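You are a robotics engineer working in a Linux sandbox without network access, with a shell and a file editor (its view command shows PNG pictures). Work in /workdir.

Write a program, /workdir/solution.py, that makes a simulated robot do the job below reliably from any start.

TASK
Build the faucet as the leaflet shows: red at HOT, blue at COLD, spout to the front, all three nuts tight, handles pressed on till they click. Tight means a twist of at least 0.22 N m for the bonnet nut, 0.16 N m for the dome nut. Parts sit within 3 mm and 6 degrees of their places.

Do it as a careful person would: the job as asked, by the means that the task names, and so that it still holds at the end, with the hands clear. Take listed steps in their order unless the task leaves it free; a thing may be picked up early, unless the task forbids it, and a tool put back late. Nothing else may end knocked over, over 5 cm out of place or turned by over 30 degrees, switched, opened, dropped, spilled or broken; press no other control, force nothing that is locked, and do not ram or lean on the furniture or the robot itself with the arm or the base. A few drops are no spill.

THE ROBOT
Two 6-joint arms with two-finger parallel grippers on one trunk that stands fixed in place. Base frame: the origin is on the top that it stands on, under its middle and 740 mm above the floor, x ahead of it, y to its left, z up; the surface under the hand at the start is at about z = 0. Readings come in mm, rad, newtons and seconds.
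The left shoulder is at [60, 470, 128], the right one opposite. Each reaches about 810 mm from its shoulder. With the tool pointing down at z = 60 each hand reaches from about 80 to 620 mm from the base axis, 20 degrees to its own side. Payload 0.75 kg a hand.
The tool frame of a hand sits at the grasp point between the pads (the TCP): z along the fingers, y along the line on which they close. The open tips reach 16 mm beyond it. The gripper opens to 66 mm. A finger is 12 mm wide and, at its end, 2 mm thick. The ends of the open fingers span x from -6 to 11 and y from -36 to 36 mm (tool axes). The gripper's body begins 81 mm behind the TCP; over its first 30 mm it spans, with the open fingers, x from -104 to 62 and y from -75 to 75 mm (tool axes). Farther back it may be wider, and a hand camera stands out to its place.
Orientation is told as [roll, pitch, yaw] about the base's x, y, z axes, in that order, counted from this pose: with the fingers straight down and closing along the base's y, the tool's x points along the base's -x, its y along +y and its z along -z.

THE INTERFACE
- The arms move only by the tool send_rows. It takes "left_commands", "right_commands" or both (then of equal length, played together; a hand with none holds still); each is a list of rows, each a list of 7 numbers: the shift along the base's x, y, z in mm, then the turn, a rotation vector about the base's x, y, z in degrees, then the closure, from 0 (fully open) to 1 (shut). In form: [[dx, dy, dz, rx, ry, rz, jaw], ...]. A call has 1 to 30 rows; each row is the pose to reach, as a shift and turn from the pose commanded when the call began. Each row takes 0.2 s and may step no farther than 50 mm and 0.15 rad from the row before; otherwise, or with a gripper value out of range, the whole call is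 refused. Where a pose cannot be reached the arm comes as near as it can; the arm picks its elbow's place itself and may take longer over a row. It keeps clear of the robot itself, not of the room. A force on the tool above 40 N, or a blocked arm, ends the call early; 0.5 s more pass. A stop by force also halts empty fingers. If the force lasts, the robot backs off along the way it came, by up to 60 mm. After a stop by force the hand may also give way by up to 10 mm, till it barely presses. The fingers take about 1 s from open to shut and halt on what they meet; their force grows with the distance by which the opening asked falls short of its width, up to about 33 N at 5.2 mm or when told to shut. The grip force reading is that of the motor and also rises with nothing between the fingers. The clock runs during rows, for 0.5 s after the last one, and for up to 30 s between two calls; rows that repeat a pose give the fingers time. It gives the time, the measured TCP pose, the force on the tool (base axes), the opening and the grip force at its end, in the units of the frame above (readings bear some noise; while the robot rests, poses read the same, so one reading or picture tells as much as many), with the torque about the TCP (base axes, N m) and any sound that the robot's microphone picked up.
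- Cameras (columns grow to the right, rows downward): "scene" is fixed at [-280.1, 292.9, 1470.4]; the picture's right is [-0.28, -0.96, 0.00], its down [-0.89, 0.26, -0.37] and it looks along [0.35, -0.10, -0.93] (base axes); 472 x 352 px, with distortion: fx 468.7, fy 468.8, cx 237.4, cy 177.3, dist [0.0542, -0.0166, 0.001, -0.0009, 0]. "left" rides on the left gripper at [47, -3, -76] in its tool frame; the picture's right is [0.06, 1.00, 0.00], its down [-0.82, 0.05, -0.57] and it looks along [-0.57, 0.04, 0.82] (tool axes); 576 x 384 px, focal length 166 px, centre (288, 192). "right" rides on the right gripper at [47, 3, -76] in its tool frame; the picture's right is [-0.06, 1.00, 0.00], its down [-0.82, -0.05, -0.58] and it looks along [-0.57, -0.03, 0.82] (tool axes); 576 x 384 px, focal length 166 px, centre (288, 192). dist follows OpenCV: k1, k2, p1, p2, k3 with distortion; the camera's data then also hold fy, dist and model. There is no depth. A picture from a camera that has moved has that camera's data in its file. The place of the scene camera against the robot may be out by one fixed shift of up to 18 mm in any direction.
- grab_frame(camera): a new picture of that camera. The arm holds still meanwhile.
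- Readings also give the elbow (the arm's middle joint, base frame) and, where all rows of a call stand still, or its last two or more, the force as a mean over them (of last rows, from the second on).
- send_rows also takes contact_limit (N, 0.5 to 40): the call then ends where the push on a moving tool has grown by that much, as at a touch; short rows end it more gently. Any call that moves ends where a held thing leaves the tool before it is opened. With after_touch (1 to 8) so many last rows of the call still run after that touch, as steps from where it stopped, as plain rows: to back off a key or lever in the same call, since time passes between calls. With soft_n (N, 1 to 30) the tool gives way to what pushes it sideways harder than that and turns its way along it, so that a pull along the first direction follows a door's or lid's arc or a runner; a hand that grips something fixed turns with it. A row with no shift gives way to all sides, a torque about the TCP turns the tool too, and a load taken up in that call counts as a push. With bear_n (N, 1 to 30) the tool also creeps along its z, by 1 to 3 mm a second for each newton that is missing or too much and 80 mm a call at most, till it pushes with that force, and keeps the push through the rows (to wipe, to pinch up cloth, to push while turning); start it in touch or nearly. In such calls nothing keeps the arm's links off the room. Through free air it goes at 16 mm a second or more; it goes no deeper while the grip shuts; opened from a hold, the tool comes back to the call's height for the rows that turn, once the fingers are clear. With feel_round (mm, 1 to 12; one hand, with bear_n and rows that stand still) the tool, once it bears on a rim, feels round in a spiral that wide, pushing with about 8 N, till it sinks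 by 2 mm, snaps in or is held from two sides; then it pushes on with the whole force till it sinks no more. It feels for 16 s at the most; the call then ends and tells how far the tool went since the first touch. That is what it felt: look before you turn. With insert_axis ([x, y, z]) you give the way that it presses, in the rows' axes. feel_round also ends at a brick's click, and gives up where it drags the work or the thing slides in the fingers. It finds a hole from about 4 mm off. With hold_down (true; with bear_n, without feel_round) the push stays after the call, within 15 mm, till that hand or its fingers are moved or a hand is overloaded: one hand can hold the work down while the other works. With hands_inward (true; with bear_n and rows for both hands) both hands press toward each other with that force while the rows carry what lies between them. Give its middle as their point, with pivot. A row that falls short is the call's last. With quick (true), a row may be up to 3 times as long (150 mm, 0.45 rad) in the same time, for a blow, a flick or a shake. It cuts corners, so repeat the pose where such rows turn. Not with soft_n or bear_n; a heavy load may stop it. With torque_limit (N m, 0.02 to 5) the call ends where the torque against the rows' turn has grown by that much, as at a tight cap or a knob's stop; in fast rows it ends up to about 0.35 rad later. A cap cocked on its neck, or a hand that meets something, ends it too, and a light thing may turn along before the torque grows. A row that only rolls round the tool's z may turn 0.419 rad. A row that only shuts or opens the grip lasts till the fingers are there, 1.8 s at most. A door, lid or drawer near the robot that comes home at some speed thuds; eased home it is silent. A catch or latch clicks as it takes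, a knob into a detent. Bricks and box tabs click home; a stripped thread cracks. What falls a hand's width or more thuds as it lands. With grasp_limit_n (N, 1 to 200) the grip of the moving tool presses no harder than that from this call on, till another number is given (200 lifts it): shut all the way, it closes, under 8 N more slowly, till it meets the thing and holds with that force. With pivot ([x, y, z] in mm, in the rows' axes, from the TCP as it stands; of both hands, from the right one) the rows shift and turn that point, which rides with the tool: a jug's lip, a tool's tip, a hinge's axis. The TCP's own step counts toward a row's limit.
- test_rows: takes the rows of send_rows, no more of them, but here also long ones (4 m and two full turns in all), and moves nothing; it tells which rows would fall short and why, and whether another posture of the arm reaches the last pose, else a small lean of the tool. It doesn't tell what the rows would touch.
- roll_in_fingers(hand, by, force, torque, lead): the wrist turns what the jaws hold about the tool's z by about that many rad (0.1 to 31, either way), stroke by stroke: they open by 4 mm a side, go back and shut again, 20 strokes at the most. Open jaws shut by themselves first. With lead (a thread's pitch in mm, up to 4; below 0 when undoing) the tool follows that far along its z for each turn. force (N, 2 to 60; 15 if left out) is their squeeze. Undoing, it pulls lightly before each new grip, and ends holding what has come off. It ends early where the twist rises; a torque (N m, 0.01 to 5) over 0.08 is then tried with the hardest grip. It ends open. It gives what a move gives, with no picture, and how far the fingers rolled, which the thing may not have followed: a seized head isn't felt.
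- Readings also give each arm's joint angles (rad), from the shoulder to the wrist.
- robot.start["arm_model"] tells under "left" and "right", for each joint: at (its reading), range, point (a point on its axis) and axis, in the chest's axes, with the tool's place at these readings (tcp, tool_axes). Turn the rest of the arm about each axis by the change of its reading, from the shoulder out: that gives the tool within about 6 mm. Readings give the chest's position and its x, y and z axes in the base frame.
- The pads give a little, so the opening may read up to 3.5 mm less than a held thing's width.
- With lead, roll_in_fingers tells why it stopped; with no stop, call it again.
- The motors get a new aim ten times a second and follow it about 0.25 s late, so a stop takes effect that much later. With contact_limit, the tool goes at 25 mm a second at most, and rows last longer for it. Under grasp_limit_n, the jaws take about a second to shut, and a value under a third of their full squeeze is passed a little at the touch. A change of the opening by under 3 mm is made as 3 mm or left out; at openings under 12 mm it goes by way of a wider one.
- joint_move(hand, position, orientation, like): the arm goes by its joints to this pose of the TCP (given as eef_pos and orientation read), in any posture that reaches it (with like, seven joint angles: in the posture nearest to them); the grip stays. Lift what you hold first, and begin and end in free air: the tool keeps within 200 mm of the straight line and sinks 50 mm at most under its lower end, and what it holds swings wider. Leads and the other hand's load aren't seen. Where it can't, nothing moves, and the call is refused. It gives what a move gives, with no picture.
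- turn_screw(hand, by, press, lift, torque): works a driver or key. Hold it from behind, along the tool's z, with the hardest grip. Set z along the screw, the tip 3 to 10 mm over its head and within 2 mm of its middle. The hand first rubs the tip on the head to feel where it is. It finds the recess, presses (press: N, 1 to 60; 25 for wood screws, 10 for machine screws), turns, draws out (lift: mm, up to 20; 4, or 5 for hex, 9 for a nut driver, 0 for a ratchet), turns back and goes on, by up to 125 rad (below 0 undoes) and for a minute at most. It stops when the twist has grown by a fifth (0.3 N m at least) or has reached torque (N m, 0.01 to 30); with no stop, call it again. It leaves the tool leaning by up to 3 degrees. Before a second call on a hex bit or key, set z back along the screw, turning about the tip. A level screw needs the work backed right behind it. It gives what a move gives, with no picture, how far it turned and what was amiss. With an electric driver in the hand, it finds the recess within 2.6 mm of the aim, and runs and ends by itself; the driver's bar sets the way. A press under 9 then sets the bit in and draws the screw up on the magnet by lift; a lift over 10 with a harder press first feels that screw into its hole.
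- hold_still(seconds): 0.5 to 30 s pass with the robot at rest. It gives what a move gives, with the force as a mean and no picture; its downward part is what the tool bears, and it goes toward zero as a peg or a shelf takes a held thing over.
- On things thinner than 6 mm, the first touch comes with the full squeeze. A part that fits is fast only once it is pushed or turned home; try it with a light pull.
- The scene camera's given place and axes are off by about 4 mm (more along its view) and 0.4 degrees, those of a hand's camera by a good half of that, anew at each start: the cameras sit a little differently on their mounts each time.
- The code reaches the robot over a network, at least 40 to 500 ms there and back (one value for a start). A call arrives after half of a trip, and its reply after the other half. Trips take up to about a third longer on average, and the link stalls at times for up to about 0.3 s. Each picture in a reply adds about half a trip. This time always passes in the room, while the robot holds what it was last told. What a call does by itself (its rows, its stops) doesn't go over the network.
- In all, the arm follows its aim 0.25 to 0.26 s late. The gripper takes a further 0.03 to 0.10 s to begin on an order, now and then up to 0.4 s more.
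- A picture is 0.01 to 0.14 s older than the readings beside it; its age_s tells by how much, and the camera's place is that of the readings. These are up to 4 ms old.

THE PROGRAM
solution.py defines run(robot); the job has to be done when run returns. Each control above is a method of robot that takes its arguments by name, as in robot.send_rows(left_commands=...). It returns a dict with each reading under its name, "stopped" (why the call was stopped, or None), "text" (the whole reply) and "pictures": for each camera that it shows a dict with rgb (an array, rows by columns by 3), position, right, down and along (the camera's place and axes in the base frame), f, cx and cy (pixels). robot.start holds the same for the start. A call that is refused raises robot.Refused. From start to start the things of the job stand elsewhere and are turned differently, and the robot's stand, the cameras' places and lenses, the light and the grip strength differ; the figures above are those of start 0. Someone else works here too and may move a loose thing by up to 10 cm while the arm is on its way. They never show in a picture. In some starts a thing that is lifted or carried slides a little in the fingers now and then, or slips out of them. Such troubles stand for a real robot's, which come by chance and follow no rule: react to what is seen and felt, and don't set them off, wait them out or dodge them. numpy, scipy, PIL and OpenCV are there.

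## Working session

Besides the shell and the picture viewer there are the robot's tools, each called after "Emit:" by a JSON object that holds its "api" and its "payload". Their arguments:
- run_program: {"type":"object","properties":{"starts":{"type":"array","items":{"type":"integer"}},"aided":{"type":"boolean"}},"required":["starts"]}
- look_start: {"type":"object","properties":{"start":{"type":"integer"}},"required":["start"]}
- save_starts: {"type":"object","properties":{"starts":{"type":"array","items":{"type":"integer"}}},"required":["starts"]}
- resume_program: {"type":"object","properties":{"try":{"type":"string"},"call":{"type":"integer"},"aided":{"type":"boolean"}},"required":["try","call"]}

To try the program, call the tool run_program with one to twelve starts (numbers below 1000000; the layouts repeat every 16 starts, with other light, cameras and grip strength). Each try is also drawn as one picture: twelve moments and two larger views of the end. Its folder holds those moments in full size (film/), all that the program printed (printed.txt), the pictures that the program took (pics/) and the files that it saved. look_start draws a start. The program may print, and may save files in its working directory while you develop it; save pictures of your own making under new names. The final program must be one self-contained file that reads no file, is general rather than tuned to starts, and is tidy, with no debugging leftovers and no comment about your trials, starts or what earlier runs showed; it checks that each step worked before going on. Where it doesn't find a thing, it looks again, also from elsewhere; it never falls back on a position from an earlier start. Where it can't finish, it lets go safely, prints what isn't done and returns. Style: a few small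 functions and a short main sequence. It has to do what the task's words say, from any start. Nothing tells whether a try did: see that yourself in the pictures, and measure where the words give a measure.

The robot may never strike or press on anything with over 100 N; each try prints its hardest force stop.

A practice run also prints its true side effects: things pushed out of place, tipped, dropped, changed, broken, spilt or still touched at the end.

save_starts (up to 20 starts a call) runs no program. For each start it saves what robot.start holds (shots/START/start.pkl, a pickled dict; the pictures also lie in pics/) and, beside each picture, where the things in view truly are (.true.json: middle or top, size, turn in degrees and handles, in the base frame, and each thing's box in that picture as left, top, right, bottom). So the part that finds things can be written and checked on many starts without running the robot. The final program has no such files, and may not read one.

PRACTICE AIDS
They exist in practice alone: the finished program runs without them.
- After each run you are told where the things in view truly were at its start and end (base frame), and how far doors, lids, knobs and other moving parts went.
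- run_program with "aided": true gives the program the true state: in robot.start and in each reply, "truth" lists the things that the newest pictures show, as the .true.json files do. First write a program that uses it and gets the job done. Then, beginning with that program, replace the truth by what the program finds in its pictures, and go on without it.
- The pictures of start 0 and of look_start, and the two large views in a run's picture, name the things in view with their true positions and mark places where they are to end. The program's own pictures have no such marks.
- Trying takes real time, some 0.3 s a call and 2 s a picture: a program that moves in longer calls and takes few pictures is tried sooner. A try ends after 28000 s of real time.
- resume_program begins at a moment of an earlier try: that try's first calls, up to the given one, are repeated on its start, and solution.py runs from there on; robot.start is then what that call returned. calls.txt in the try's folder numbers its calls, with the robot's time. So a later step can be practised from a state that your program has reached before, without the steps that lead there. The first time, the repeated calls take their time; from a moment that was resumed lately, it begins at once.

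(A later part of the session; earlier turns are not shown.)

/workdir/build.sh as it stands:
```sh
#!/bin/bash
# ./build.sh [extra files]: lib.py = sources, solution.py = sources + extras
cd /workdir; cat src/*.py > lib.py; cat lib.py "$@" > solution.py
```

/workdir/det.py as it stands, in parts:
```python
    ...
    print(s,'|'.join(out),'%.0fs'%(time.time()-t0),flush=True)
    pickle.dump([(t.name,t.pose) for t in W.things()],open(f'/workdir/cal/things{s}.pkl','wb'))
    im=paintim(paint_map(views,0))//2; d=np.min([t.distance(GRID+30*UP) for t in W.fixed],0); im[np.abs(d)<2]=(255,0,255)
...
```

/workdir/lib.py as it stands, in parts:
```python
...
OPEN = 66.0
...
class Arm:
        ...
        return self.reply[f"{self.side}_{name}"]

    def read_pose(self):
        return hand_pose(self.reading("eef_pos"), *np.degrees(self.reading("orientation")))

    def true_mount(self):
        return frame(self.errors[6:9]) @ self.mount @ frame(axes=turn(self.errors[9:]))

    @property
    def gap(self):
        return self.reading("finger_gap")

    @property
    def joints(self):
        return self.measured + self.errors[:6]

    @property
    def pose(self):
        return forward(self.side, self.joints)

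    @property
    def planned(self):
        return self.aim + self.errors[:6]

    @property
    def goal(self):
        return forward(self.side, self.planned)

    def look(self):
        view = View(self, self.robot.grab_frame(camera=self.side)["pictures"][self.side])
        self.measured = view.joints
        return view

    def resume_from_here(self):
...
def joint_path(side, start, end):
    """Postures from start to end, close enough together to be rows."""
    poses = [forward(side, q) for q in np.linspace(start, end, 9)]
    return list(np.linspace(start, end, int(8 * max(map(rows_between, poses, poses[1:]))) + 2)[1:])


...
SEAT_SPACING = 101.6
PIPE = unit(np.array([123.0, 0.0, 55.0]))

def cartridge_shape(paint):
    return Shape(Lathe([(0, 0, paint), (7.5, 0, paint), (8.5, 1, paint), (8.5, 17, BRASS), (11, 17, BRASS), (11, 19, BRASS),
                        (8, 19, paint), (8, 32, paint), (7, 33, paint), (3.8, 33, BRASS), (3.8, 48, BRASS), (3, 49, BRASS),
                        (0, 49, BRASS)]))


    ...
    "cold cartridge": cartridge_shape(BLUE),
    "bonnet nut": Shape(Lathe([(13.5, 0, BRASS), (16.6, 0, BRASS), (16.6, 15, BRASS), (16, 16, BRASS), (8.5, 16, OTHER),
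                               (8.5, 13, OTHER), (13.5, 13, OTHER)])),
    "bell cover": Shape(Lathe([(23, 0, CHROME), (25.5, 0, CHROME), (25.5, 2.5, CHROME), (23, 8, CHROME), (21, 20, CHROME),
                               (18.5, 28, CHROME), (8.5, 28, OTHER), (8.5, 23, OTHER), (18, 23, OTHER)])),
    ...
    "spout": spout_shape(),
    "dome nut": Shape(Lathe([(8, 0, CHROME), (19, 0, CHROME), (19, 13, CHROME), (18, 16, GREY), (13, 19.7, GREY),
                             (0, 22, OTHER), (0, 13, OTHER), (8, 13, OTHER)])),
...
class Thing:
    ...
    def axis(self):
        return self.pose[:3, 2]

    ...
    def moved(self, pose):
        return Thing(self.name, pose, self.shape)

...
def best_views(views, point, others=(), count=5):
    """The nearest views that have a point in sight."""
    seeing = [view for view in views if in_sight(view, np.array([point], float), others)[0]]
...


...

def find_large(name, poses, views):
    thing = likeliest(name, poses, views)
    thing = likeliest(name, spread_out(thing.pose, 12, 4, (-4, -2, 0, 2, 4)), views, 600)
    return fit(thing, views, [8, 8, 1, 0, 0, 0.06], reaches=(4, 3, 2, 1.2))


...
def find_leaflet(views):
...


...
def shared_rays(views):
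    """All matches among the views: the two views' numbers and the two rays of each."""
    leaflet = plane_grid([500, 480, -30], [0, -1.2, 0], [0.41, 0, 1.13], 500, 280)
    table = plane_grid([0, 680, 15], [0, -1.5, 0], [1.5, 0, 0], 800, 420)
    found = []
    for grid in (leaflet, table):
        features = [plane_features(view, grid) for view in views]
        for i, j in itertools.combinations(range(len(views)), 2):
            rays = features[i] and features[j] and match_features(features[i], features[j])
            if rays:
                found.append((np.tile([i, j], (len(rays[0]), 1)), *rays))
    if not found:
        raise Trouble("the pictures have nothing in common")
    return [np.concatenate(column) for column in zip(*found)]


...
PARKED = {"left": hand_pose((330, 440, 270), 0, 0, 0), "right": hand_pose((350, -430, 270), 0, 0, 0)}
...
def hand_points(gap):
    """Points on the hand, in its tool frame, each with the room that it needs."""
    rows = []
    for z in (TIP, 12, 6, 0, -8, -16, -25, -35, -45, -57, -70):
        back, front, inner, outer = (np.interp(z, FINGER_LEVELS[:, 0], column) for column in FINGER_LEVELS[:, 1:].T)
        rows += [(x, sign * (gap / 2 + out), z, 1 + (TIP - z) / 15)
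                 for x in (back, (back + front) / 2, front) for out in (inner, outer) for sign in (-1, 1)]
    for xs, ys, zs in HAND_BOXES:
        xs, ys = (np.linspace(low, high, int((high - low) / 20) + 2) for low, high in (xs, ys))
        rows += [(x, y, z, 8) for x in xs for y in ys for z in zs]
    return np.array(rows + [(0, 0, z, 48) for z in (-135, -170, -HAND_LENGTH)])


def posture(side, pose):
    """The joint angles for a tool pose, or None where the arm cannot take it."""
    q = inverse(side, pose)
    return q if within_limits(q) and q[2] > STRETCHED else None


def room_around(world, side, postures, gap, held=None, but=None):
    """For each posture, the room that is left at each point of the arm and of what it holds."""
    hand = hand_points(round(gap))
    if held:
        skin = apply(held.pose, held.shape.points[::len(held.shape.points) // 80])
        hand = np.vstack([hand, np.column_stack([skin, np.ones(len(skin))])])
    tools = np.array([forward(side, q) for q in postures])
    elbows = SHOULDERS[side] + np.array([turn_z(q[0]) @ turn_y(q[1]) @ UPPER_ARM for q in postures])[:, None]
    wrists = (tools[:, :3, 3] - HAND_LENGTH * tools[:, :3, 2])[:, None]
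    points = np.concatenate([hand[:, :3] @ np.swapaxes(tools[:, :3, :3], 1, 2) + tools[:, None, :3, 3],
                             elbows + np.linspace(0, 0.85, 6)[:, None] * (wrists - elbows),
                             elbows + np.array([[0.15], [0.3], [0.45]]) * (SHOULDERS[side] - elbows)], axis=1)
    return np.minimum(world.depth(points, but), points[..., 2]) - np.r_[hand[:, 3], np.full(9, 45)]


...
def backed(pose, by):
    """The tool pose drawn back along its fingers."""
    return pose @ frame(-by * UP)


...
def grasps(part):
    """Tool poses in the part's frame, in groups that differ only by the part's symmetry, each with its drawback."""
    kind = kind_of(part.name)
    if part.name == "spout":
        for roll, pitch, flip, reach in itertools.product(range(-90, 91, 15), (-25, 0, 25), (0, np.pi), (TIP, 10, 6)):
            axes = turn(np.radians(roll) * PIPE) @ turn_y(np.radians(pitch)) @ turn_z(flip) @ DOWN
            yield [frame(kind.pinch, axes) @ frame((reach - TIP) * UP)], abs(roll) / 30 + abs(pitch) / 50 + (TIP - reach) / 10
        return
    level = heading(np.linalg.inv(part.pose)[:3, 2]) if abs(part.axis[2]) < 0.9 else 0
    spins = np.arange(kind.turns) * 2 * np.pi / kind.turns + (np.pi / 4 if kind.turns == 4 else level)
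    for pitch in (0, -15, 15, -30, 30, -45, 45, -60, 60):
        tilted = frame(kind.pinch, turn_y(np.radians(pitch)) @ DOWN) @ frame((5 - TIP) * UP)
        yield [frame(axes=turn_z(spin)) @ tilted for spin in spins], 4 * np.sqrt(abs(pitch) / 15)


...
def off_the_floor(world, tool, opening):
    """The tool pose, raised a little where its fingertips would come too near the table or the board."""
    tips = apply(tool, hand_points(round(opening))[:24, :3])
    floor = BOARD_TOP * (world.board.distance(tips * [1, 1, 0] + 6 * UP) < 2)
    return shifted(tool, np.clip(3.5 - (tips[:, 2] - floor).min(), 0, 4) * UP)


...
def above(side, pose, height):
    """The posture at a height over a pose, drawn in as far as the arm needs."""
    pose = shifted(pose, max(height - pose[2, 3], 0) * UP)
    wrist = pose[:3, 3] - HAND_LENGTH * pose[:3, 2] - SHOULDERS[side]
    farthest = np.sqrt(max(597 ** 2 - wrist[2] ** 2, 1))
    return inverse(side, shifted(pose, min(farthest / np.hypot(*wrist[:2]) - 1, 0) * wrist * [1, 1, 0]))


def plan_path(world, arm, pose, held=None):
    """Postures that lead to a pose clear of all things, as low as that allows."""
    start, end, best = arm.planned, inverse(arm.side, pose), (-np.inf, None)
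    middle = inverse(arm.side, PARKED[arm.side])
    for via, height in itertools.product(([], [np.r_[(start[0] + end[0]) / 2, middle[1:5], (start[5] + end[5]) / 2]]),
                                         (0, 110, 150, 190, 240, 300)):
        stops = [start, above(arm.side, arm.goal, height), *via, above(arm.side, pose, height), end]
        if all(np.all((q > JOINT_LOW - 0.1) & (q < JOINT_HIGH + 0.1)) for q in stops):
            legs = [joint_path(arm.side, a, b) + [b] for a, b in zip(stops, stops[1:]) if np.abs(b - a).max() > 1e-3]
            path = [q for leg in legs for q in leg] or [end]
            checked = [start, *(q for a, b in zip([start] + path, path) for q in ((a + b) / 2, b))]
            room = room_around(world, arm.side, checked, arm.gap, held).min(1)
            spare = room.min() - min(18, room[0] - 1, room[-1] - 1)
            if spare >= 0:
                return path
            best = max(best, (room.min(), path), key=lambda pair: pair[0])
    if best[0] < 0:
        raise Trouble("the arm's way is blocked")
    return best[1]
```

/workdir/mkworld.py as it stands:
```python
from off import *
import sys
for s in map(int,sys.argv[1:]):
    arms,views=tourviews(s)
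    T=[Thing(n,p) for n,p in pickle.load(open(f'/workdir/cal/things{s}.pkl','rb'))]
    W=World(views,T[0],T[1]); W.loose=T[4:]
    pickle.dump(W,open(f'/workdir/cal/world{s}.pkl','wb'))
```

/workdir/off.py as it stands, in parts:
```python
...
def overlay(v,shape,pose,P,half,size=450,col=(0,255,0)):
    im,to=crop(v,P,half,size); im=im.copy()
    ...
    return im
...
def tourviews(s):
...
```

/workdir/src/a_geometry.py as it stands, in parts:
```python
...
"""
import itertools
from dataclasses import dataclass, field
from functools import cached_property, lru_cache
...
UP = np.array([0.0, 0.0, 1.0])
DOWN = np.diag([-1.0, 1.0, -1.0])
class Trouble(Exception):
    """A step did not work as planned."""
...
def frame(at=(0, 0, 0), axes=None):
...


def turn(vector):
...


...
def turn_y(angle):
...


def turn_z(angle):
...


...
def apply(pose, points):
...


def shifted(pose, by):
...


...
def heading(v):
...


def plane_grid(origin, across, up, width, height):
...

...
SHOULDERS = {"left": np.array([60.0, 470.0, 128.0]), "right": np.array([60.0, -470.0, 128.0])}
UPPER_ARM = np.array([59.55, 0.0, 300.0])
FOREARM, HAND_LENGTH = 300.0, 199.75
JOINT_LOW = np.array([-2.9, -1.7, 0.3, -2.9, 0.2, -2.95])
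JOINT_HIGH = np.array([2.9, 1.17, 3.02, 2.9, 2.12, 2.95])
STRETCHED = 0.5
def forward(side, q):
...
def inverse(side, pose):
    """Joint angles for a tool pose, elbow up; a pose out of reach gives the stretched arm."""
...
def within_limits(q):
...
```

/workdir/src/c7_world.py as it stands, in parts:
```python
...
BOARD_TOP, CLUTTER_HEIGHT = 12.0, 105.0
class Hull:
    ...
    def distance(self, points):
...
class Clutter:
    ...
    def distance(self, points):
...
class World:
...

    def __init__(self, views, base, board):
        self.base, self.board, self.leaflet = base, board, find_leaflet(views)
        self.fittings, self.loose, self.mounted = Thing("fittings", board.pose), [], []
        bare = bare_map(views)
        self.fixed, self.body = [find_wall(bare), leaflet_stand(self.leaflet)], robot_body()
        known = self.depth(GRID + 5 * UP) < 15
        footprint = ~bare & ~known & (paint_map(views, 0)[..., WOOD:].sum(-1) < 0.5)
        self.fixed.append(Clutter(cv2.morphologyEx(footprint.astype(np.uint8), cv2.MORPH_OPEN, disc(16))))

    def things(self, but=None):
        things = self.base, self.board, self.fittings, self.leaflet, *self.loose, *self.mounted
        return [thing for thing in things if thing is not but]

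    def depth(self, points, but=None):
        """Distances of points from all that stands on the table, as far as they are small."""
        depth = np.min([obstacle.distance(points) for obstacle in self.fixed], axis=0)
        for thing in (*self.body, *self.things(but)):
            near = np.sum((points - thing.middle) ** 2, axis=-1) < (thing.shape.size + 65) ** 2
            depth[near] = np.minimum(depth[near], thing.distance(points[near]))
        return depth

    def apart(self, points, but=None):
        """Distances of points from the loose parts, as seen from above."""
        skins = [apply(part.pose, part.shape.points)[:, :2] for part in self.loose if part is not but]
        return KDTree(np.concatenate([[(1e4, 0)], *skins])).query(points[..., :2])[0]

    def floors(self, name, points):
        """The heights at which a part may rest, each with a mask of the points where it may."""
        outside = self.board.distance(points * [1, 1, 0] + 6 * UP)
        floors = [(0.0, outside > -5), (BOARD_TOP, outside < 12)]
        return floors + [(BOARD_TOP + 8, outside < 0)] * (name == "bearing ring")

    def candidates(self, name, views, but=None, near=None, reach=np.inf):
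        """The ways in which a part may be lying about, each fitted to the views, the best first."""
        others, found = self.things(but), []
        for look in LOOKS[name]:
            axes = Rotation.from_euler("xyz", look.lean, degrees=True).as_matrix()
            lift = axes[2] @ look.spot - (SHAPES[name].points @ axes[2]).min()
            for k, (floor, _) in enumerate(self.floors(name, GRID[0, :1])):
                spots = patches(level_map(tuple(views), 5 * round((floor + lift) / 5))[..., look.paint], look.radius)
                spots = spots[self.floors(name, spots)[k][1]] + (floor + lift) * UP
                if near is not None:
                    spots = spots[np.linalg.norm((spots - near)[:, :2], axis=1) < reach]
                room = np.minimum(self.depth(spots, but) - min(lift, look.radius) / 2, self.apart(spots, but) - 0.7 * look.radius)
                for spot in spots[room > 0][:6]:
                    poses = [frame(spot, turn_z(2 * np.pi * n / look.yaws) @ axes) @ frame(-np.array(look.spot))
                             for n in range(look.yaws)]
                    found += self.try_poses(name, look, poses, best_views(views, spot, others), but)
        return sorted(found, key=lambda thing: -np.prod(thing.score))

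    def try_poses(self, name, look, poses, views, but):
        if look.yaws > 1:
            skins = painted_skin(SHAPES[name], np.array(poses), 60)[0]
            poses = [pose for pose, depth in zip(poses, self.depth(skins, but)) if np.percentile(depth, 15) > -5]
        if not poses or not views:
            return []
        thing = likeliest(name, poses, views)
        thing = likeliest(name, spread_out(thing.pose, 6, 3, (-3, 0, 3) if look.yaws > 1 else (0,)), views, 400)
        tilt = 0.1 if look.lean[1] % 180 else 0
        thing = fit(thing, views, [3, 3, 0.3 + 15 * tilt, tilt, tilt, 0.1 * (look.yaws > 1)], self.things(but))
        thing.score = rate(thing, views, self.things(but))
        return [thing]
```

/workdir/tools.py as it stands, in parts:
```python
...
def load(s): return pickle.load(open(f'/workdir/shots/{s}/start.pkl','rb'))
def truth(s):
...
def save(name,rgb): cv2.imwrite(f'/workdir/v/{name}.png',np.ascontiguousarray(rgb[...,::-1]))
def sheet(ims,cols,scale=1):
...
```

```bash
cd /workdir && cat > src/e_plan.py <<'E'
# ---------------------------------------------------------------- planning

TIP = 17.0
# Cross-sections of a finger: tool z, back and front x, inner and outer distance from its pad.
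FINGER_LEVELS = np.array([(-70, -22, 24, 5, 42), (-45, -28, 28, 4, 24), (-20, -19, 18, 1, 19), (0, -8, 14, 0, 9), (TIP, -3, 8, 0, 2)])
HAND_BOXES = [((-20, 20), (-75, 75), (-98, -75)), ((30, 62), (-9, 9), (-90, -72)), ((-120, -35), (-22, 22), (-135, -95))]


@lru_cache(64)
def hand_points(gap):
    """Points on the hand, in its tool frame, each with the room that it needs."""
    rows = []
    for z in (TIP, 12, 6, 0, -8, -16, -25, -35, -45, -57, -70):
        back, front, inner, outer = (np.interp(z, FINGER_LEVELS[:, 0], column) for column in FINGER_LEVELS[:, 1:].T)
        rows += [(x, sign * (gap / 2 + out), z, 1 + (TIP - z) / 15)
                 for x in (back, (back + front) / 2, front) for out in (inner, outer) for sign in (-1, 1)]
    for xs, ys, zs in HAND_BOXES:
        xs, ys = (np.linspace(low, high, int((high - low) / 20) + 2) for low, high in (xs, ys))
        rows += [(x, y, z, 8) for x in xs for y in ys for z in zs]
    return np.array(rows + [(0, 0, z, 48) for z in (-135, -170, -HAND_LENGTH)])


def posture(side, pose):
    """The joint angles for a tool pose, or None where the arm cannot take it."""
    q = inverse(side, pose)
    return q if within_limits(q) and q[2] > STRETCHED else None


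def room_around(world, side, postures, gap, held=None):
    """For each posture, the room that is left at each point of the arm and of what it holds."""
    hand = hand_points(round(gap))
    if held:
        skin = apply(held.pose, held.shape.points[::len(held.shape.points) // 80])
        hand = np.vstack([hand, np.column_stack([skin, np.ones(len(skin))])])
    tools = np.array([forward(side, q) for q in postures])
    elbows = SHOULDERS[side] + np.array([turn_z(q[0]) @ turn_y(q[1]) @ UPPER_ARM for q in postures])[:, None]
    wrists = (tools[:, :3, 3] - HAND_LENGTH * tools[:, :3, 2])[:, None]
    points = np.concatenate([hand[:, :3] @ np.swapaxes(tools[:, :3, :3], 1, 2) + tools[:, None, :3, 3],
                             elbows + np.linspace(0, 0.85, 6)[:, None] * (wrists - elbows),
                             elbows + np.array([[0.15], [0.3], [0.45]]) * (SHOULDERS[side] - elbows)], axis=1)
    return np.minimum(world.depth(points), points[..., 2]) - np.r_[hand[:, 3], np.full(9, 45)]


def tilt(axis):
    """The angle between a direction and the upright."""
    return np.arccos(np.clip(axis[2], -1, 1))


def awkwardness(world, side, routes, gap):
    """For each list of tool poses, how tight, far out and slanted it is; infinite where it cannot be done."""
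    costs = np.full(len(routes), np.inf)
    postures = {k: [posture(side, pose) for pose in route] for k, route in enumerate(routes) if posture(side, route[0]) is not None}
    able = [k for k, route in postures.items() if all(q is not None for q in route)]
    if able:
        postures = np.array([postures[k] for k in able])
        room = room_around(world, side, postures.reshape(-1, 6), gap).reshape(len(able), -1)
        stretch = np.maximum(1 - postures[..., 2].min(1), 0) ** 2
        slant = np.array([tilt(-routes[k][0][:3, 2]) for k in able])
        costs[able] = np.sqrt(np.exp(-np.maximum(room, 0) / 3).sum(1)) + 8 * stretch + 4 * slant + 3 * slant ** 2
        costs[able] += np.where(room.min(1) > 0, 0, np.inf)
    return costs


def backed(pose, by):
    """The tool pose drawn back along its fingers."""
    return pose @ frame(-by * UP)


@dataclass
class Kind:
    """How a kind of part is gripped, and the heights of its foot on its way onto the base."""
    pinch: tuple
    width: float
    held_gap: float
    clear: float
    entry: float
    caught: float
    home: float
    turns: int = 24


KINDS = {
    "cartridge": Kind((0, 0, 26), 16, 14.4, 75, 75, 67, 60),
    "bonnet nut": Kind((0, 0, 9), 34, 32.4, 109, 81, 74, 66),
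    "bell cover": Kind((0, 0, 13), 46, 43, 109, 70, 64, 60),
    "bearing ring": Kind((0, 0, 2), 39, 37.3, 126, 115, 74, 66),
    "spout": Kind((72, 0, 34), 16, 14.6, 126, 115, 95, 70, 1),
    "dome nut": Kind((0, 0, 8.5), 39, 37.3, 126, 126, 123, 113),
    "handle": Kind((0, 0, 11), 32, 27.5, 109, 109, 104, 95, 4),
}


def kind_of(name):
    return KINDS[name.removeprefix("hot ").removeprefix("cold ")]


def grasps(part):
    """Tool poses in the part's frame, in groups that differ only by the part's symmetry, each with its drawback."""
    kind = kind_of(part.name)
    if part.name == "spout":
        for roll, pitch, flip, reach in itertools.product(range(-120, 121, 15), (-25, 0, 25), (0, np.pi), (TIP, 9)):
            axes = turn(np.radians(roll) * PIPE) @ turn_y(np.radians(pitch)) @ turn_z(flip) @ DOWN
            yield [frame(kind.pinch, axes) @ frame((reach - TIP) * UP)], (TIP - reach) / 10
        return
    first = heading(part.pose[2, :2]) if abs(part.axis[2]) < 0.9 else 0
    spins = np.arange(kind.turns) * 2 * np.pi / kind.turns + (np.pi / 4 if kind.turns == 4 else first)
    for pitch in range(-165, 181, 15):
        tilted = frame(kind.pinch, turn_y(np.radians(pitch)) @ DOWN) @ frame((5 - TIP) * UP)
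        yield [frame(axes=turn_z(spin)) @ tilted for spin in spins], 0


@dataclass
class Grip:
    arm: Arm
    tool: np.ndarray
    opening: float
    cost: float


def off_the_floor(world, tool, opening):
    """The tool pose, raised a little where its fingertips would come too near the table or the board."""
    tips = apply(tool, hand_points(round(opening))[:24, :3])
    floor = BOARD_TOP * (world.board.distance(tips * [1, 1, 0] + 6 * UP) < 2)
    return shifted(tool, np.clip(3.5 - (tips[:, 2] - floor).min(), 0, 4) * UP)


def grips(world, part, lift=45.0):
    """The best grip on a part for each arm and each group of grasps that has one."""
    kind, found = kind_of(part.name), {}
    tools = [(number, part.pose @ grasp, drawback) for number, (group, drawback) in enumerate(grasps(part)) for grasp in group]
    tools = [(number, tool, drawback) for number, tool, drawback in tools
             if tool[2, 2] < -0.3 and (abs(tool[2, 1]) < 0.1 or part.name == "spout")]
    for arm, margin in itertools.product(world.arms, (24, 14)):
        opening = min(kind.width + margin, OPEN)
        raised = [off_the_floor(world, tool, opening) for _, tool, _ in tools]
        routes = [[tool, backed(tool, 20), backed(tool, 50), shifted(tool, lift * UP)] for tool in raised]
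        for (number, _, drawback), tool, cost in zip(tools, raised, awkwardness(world, arm.side, routes, opening)):
            grip, key = Grip(arm, tool, opening, cost + drawback + 20 / margin), (arm.side, number)
            if grip.cost < (found[key].cost if key in found else np.inf):
                found[key] = grip
    return found


@dataclass
class Move:
    """One carrying of a part: the grip at its start, the part at its end and the grip there."""
    take: Grip
    goal: Thing
    put: Grip

    @property
    def cost(self):
        return self.take.cost + self.put.cost


def best_move(taking, goal, putting):
    moves = [Move(taking[key], goal, putting[key]) for key in taking if key in putting]
    return min(moves, key=lambda move: move.cost, default=None)


def free_places(world, part):
    """The part as it could be set down on open stretches of the table, in its present attitude."""
    spots = plane_grid([140, -120, 5], [0, 20, 0], [20, 0, 0], 27, 18).reshape(-1, 3)
    merit = np.minimum(world.depth(spots), 65) - 0.05 * np.linalg.norm(spots - [250, 0, 0], axis=1)
    for _ in range(8):
        spot = spots[merit.argmax()]
        merit[np.linalg.norm(spots - spot, axis=1) < 70] = -np.inf
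        for yaw in range(0, 360, 360 if part.axis[2] > 0.99 and part.name != "spout" else 45):
            axes = turn_z(np.radians(yaw)) @ part.pose[:3, :3]
            at = (spot - axes @ kind_of(part.name).pinch) * [1, 1, 0] - (part.shape.points @ axes[2]).min() * UP
            if world.depth(apply(frame(at, axes), part.shape.points[::9])).min() > 12:
                yield part.moved(frame(at, axes))


def plan_move(world, part, goal):
    """The next move that brings a part to its goal on the base: straight there, or by way of a better place."""
    kind, rest = kind_of(part.name), world.without(part)
    caught = goal.moved(shifted(goal.pose, (kind.caught - kind.home) * UP))
    taking = grips(world, part)
    putting = {key: grip for key, grip in grips(rest.holding(caught), caught, kind.clear - kind.caught + 12).items()
               if apply(np.linalg.inv(grip.tool), caught.at)[0] < 20}
    direct = best_move(taking, goal, putting)
    options = [(direct.cost, direct)] if direct else []
    if not direct or direct.cost > 10:
        for place in free_places(rest, part):
            there = grips(rest.holding(place), place)
            first, second = best_move(taking, place, there), best_move(there, goal, putting)
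            if first and second:
                options.append((first.cost + second.cost - 3, first))
    if not options:
        raise Trouble(f"no hand can bring the {part.name} to its place")
    return min(options, key=lambda option: option[0])[1]


def above(side, pose, height):
    """The posture at a height over a pose, drawn in as far as the arm needs."""
    pose = shifted(pose, max(height - pose[2, 3], 0) * UP)
    wrist = pose[:3, 3] - HAND_LENGTH * pose[:3, 2] - SHOULDERS[side]
    farthest = np.sqrt(max(597 ** 2 - wrist[2] ** 2, 1))
    return inverse(side, shifted(pose, min(farthest / np.hypot(*wrist[:2]) - 1, 0) * wrist * [1, 1, 0]))


def plan_path(world, arm, pose, held=None):
    """Postures that lead to a pose clear of all things, as low as that allows."""
    start, end, best = arm.planned, inverse(arm.side, pose), (-np.inf, None)
    middle = inverse(arm.side, PARKED[arm.side])
    for via, height in itertools.product(([], [np.r_[(start[0] + end[0]) / 2, middle[1:5], (start[5] + end[5]) / 2]]),
                                         (0, 110, 150, 190, 240, 300)):
        stops = [start, above(arm.side, arm.goal, height), *via, above(arm.side, pose, height), end]
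        if all(np.all((q > JOINT_LOW - 0.1) & (q < JOINT_HIGH + 0.1)) for q in stops[1:]):
            legs = [joint_path(arm.side, a, b) + [b] for a, b in zip(stops, stops[1:]) if np.abs(b - a).max() > 1e-3]
            path = [q for leg in legs for q in leg] or [end]
            checked = [start, *(q for a, b in zip([start] + path, path) for q in ((a + b) / 2, b))]
            room = room_around(world, arm.side, checked, max(arm.gap, OPEN * (1 - arm.closure)), held).min(1)
            if room.min() >= min(18, room[0] - 1, room[-1] - 1):
                return path
            best = max(best, (room.min(), path), key=lambda pair: pair[0])
    if best[0] < 0:
        raise Trouble("the arm's way is blocked")
    return best[1]


E
python - <<'E'
import re
p='/workdir/src/c7_world.py'; s=open(p).read()
s=s.replace('''    def __init__(self, views, base, board):
        self.base, self.board, self.leaflet = base, board, find_leaflet(views)
''','''    def __init__(self, arms, views, base, board):
        self.arms, self.base, self.board, self.leaflet = arms, base, board, find_leaflet(views)
''')
s=s.replace('''    def things(self, but=None):
        things = self.base, self.board, self.fittings, self.leaflet, *self.loose, *self.mounted
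        return [thing for thing in things if thing is not but]

    def depth(self, points, but=None):
''','''    @property
    def things(self):
        return [self.base, self.board, self.fittings, self.leaflet, *self.loose, *self.mounted]

    def without(self, part):
        """The world as it would be with a part taken away."""
        other = copy.copy(self)
        other.loose, other.mounted = ([thing for thing in things if thing is not part] for things in (self.loose, self.mounted))
        return other

    def holding(self, part):
        """The world as it would be with a part added."""
        other = copy.copy(self)
        other.loose = [*self.loose, part]
        return other

    def depth(self, points):
''')
s=s.replace("(*self.body, *self.things(but))","(*self.body, *self.things)")
s=s.replace("def apart(self, points, but=None)","def apart(self, points)").replace(" for part in self.loose if part is not but]"," for part in self.loose]")
s=s.replace("views, but=None, near=None","views, near=None").replace("others, found = self.things(but), []","found = []")
s=s.replace("self.depth(spots, but)","self.depth(spots)").replace("self.apart(spots, but)","self.apart(spots)")
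s=s.replace("best_views(views, spot, others), but)","best_views(views, spot, self.things))").replace("poses, views, but):","poses, views):")
s=s.replace("self.depth(skins, but)","self.depth(skins)").replace("self.things(but)","self.things")
open(p,'w').write(s)
p='/workdir/src/a_geometry.py'; s=open(p).read()
s=s.replace("import itertools\nfrom dataclasses import dataclass, field","import copy\nimport itertools\nfrom dataclasses import dataclass")
open(p,'w').write(s)
E
sed -i 's/World(views,/World(list(arms.values()),views,/; s/W.things()/W.things/g' det.py; sed -i 's/World(views,/World([],views,/' mkworld.py
./build.sh
cat > plantest.py <<'E'
from off import *
import sys,time
ORDER=[('hot cartridge',-1),('cold cartridge',1),('bonnet nut',-1),('bonnet nut',1),('bell cover',-1),('bell cover',1),('bearing ring',0),('spout',0),('dome nut',0),('hot handle',-1),('cold handle',1)]
class A: 
    def __init__(s,side): s.side=side
for s in map(int,sys.argv[1:]):
    W=pickle.load(open(f'/workdir/cal/world{s}.pkl','rb')); W.arms=[A('left'),A('right')]; out=[]; t0=time.time()
    for name,k in ORDER:
        kind=kind_of(name); goal=Thing(name,W.base.pose@frame((k*SEAT_SPACING,0,kind.home),turn_z(-np.pi/2)))
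        p=max([p for p in W.loose if p.name==name],key=lambda p:p.at[1])
        o=''.join(w[0] for w in name.split())
        for leg in range(3):
            try: m=plan_move(W,p,goal)
            except Trouble: o+=' --'; break
            tl=[np.degrees(tilt(-g.tool[:3,2])) for g in (m.take,m.put)]
            o+=f' {m.take.arm.side[0]}{m.cost:.0f}'+('/%.0f,%.0f'%tuple(tl) if max(tl)>3 else '')
            if m.goal is goal: break
            W=W.without(p).holding(m.goal); p=m.goal; o+='>%d,%d'%tuple(p.at[:2])
        out.append(o); W=W.without(p); W.mounted.append(goal)
    print(s,'|'.join(out),'%.0fs'%(time.time()-t0),flush=True)
E
(./py plantest.py 0 1 2 3 4 5 6 7 > /tmp/p1 2>&1 & ./py plantest.py 8 9 10 11 12 13 14 15 >/tmp/p2 2>&1; wait); cat /tmp/p1 /tmp/p2
```

```text
0 hc l4|cc l4|bn l5|bn r7>240,0 l5|bc l4|bc l4|br l4|s l13/26,26>326,152 l16/34,50|dn r11/30,30>240,0 l5|hh r9/15,15|ch l9/15,15 51s
1 hc l4|cc l4|bn l5|bn r8/15,15|bc l4|bc l4|br l4|s l4|dn l10/30,30|hh r6>160,-20 l6|ch l9/15,15 22s
2 hc l4|cc l4|bn l6|bn l7/15,15|bc l4|bc l4|br l6|s l8/21,14|dn r10/15,15>300,40 l5|hh r6>240,0 l6|ch l9/15,15 21s
3 hc l4|cc l4|bn l5|bn l6|bc l4|bc l4|br l5|s l4|dn r8>160,0 l5|hh r6>160,0 l6|ch l9/15,15 23s
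4 hc l4|cc --|bn l6|bn l5|bc l4|bc l4|br l5|s l4|dn r7>140,-40 l5|hh r6>180,20 l6|ch r8/15,15 28s
5 hc l4|cc l4|bn l5|bn l7|bc l4|bc l4|br l4|s l4|dn r9/15,15>160,-40 l5|hh r6>160,-40 l6|ch r9/15,15 23s
6 hc l4|cc l4|bn l5|bn r6>240,0 l5|bc l4|bc l4|br l4|s l4|dn r8/15,15>200,60 l5|hh r6>160,0 l6|ch l8/15,15 27s
7 hc l4|cc l4|bn l5|bn l5|bc l5|bc l8/15,15|br l5|s l4|dn r7>160,-40 l5|hh r9/15,15|ch r6>160,-40 l6 22s
8 hc l4|cc l4|bn l5|bn l8/15,15|bc l4|bc r10/30,30|br l5|s l4|dn r7>160,0 l5|hh r6>160,0 l6|ch r6>240,0 l6 29s
9 hc l4|cc l8>199,275 l18/47,60|bn l5|bn l7/15,15|bc l4|bc l4|br l4|s l4|dn r11/30,30>160,0 l5|hh r6>160,0 l6|ch l9/15,15 31s
10 hc l4|cc l6/15,15|bn l5|bn l5|bc l7/15,15|bc r10/30,30|br l4|s l4|dn r7>240,0 l5|hh r6>160,0 l6|ch l9/15,15 22s
11 hc l4|cc l4|bn l5|bn l6|bc l4|bc l4|br l5|s l4|dn r7>240,0 l5|hh r6>240,0 l6|ch l9/15,15 21s
12 hc l4|cc l4|bn l7/15,15|bn r9/15,15|bc l4|bc l8/15,15|br l5|s l4|dn r8/15,15>160,-40 l5|hh r6>160,-40 l6|ch l8/15,15 24s
13 hc l4|cc l4|bn l5|bn l6|bc l4|bc l9/15,15|br l5|s l4|dn r7>160,0 l5|hh r6>160,0 l6|ch l9/15,15 23s
14 hc l4|cc l7/15,15>138,164 l12/30,45|bn l7/15,15|bn r7>160,0 l5|bc l4|bc r5>160,0 l4|br l4|s l4|dn r8/15,15>160,0 l5|hh r8/15,15|ch l9/15,15 46s
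15 hc l4|cc l4|bn l5|bn r6|bc l4|bc r4|br l5|s l8/5,5>439,0 l17/35,54|dn r7/15,15|hh r8/15,15|ch r6 25s
```

```bash
cd /workdir && cat > /tmp/c4.py <<'E'
from off import *
ims=[]
for s in (4,9,14):
    W=pickle.load(open(f'/workdir/cal/world{s}.pkl','rb')); p=[p for p in W.loose if p.name=='cold cartridge'][0]
    print(p.pose.round(2),np.degrees(tilt(p.axis)),[t for t in truth(s) if t['name']=='cold cartridge'])
    arms,views=tourviews(s)
    for v in best_views(views,p.middle,W.without(p).things,3): ims.append(overlay(v,p.shape,p.pose,p.middle,70,330))
    if s==4:
      for n,(g,_) in enumerate(grasps(p)):
        for t in [p.pose@x for x in g]:
            if t[2,2]<-.3 and abs(t[2,1])<.1:
                r=[]
                for op in (30,24):
                    q=posture('left',off_the_floor(W,t,op))
                    if q is None: r.append('ik'); continue
                    rm=room_around(W,'left',[q],op)[0]; k=rm.argmin(); r.append((round(rm.min(),1),hand_points(op)[k][:3] if k<len(hand_points(op)) else k))
                print(n,round(np.degrees(tilt(-t[:3,2]))),r)
save('c4',sheet(ims,3))
E
./py /tmp/c4.py
```

```text
[[ -0.2   0.6   0.8 317.5]
 [  0.1   0.8  -0.6 329.5]
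 [ -1.   -0.   -0.2  15.3]
 [  0.    0.    0.    1. ]] 102.60179323304031 [{'name': 'cold cartridge', 'centre': [338.0, 313.0, 9.0], 'size': [22.0, 22.0, 48.0], 'yaw': -109.0, 'tilt': 104, 'foot_top_z': [-12.0, 30.0], 'box': [163, 139, 173, 147]}]
0 62 ['ik', 'ik']
1 47 [(np.float64(-8.2), array([ 62.,   9., -72.])), (np.float64(-8.2), array([ 62.,   9., -72.]))]
2 32 ['ik', 'ik']
3 17 [(np.float64(-9.9), array([-12.4, -28. ,  -8. ])), (np.float64(-9.9), array([-12.4, -25. ,  -8. ]))]
4 2 [(np.float64(-13.3), array([-12.4, -28. ,  -8. ])), (np.float64(-13.3), array([-12.4, -25. ,  -8. ]))]
5 13 [(np.float64(-17.0), array([-12.4, -28. ,  -8. ])), (np.float64(-17.0), array([-12.4, -25. ,  -8. ]))]
6 28 [(np.float64(-21.8), array([-12.4, -28. ,  -8. ])), (np.float64(-19.3), array([-12.4, -25. ,  -8. ]))]
7 43 [(np.float64(-21.8), array([-20.8, -16.6, -25. ])), (np.float64(-21.8), array([-20.8, -32. , -25. ]))]
8 58 [(np.float64(-42.4), array([-120.,  -22.,  -95.])), (np.float64(-42.4), array([-120.,  -22.,  -95.]))]
14 58 ['ik', 'ik']
15 43 ['ik', 'ik']
16 28 ['ik', 'ik']
17 13 ['ik', 'ik']
18 2 ['ik', 'ik']
19 17 [(np.float64(-12.5), array([14., 24.,  0.])), (np.float64(-10.0), array([15.6, 25. , -8. ]))]
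20 32 ['ik', 'ik']
21 47 [(np.float64(-14.3), array([-120.,  -22.,  -95.])), (np.float64(-14.3), array([-120.,  -22.,  -95.]))]
22 62 [(np.float64(-55.2), array([-120.,  -22.,  -95.])), (np.float64(-55.2), array([-120.,  -22.,  -95.]))]
[[  0.    1.   -0.1 301.3]
 [  0.3  -0.1  -0.9 325.1]
 [ -1.   -0.   -0.3  16.2]
 [  0.    0.    0.    1. ]] 107.17748099051987 [{'name': 'cold cartridge', 'centre': [306.0, 300.0, 9.0], 'size': [22.0, 22.0, 48.0], 'yaw': -53.0, 'tilt': 104, 'foot_top_z': [-9.0, 28.0], 'box': [146, 187, 164, 194]}]
[[  0.3  -0.1   1.  463.7]
 [  0.    1.    0.1 418.6]
 [ -1.   -0.    0.3   7.3]
 [  0.    0.    0.    1. ]] 74.50231067225474 [{'name': 'cold cartridge', 'centre': [491.0, 420.0, 16.0], 'size': [22.0, 22.0, 48.0], 'yaw': -82.0, 'tilt': 70, 'foot_top_z': [-4.0, 37.0], 'box': [133, 99, 138, 112]}]
```

View /workdir/v/c4.png

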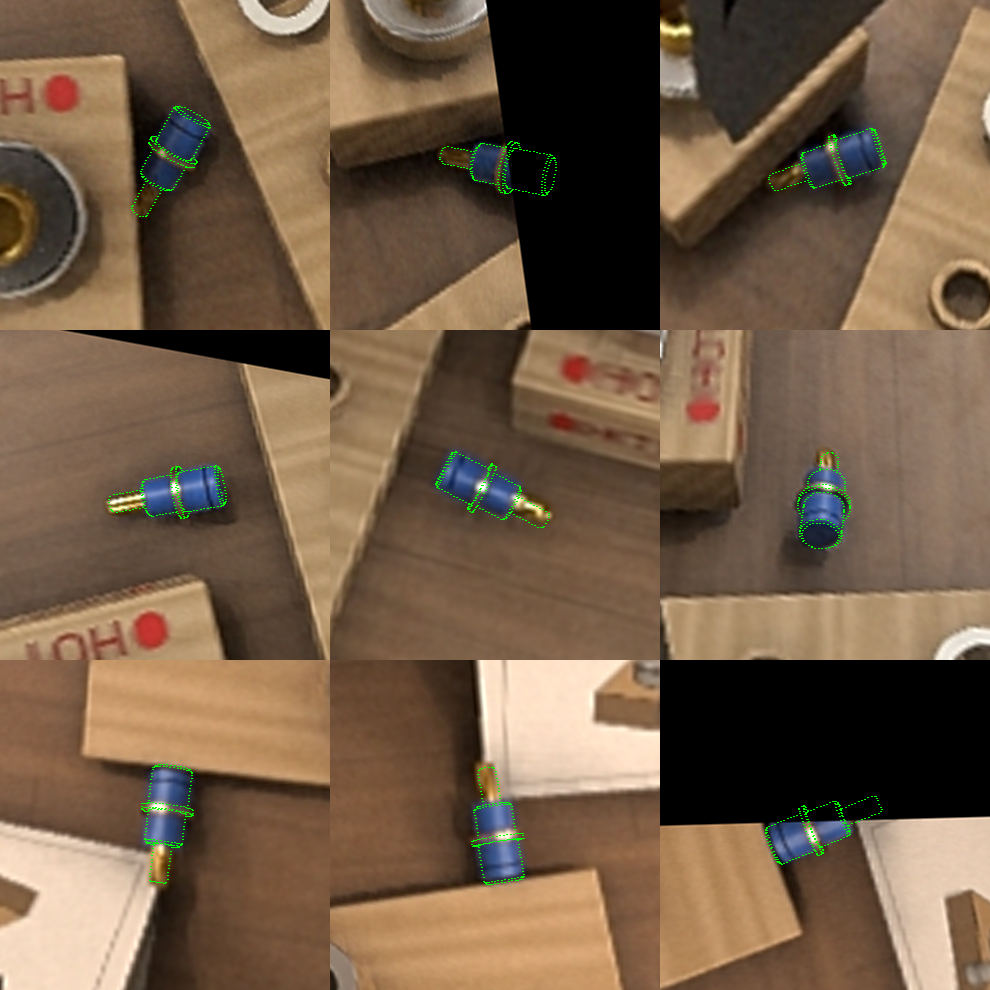

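```bash
cd /workdir && python - <<'E'
p='/workdir/src/e_plan.py'; s=open(p).read()
s=s.replace('''    for pitch in range(-165, 181, 15):
        tilted = frame(kind.pinch, turn_y(np.radians(pitch)) @ DOWN) @ frame((5 - TIP) * UP)
        yield [frame(axes=turn_z(spin)) @ tilted for spin in spins], 0
''','''    for pitch, lower in itertools.product(range(-165, 181, 15), (0, 18) if "cartridge" in part.name else (0,)):
        tilted = frame(kind.pinch - lower * UP, turn_y(np.radians(pitch)) @ DOWN) @ frame((5 - TIP) * UP)
        yield [frame(axes=turn_z(spin)) @ tilted for spin in spins], lower / 10
''')
s=s.replace("abs(tool[2, 1]) < 0.1 or","abs(tool[2, 1]) < 0.3 or")
s=s.replace("(24, 14)):","(24, 16, 10)):")
open(p,'w').write(s)
E
./build.sh; (./py plantest.py 4 > /tmp/p1 2>&1 & ./py plantest.py 9 14 >/tmp/p2 2>&1; wait); cat /tmp/p1 /tmp/p2
```

```text
4 hc l4|cc l12/15,2>165,243 l17/43,60|bn l6|bn l5|bc l4|bc l4|br l5|s l4|dn r7>140,-40 l5|hh r6>180,20 l6|ch r8/15,15 107s
9 hc l4|cc l8/15,2>199,275 l18/47,60|bn l5|bn l7/15,15|bc l4|bc l4|br l4|s l4|dn r11/30,30>160,0 l5|hh r6>160,0 l6|ch l9/15,15 99s
14 hc l4|cc l7/15,15>138,164 l12/30,45|bn l7/15,15|bn r7>160,0 l5|bc l4|bc r5>160,0 l4|br l4|s l4|dn r8/15,15>160,0 l5|hh r8/15,15|ch l9/15,15 130s
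```

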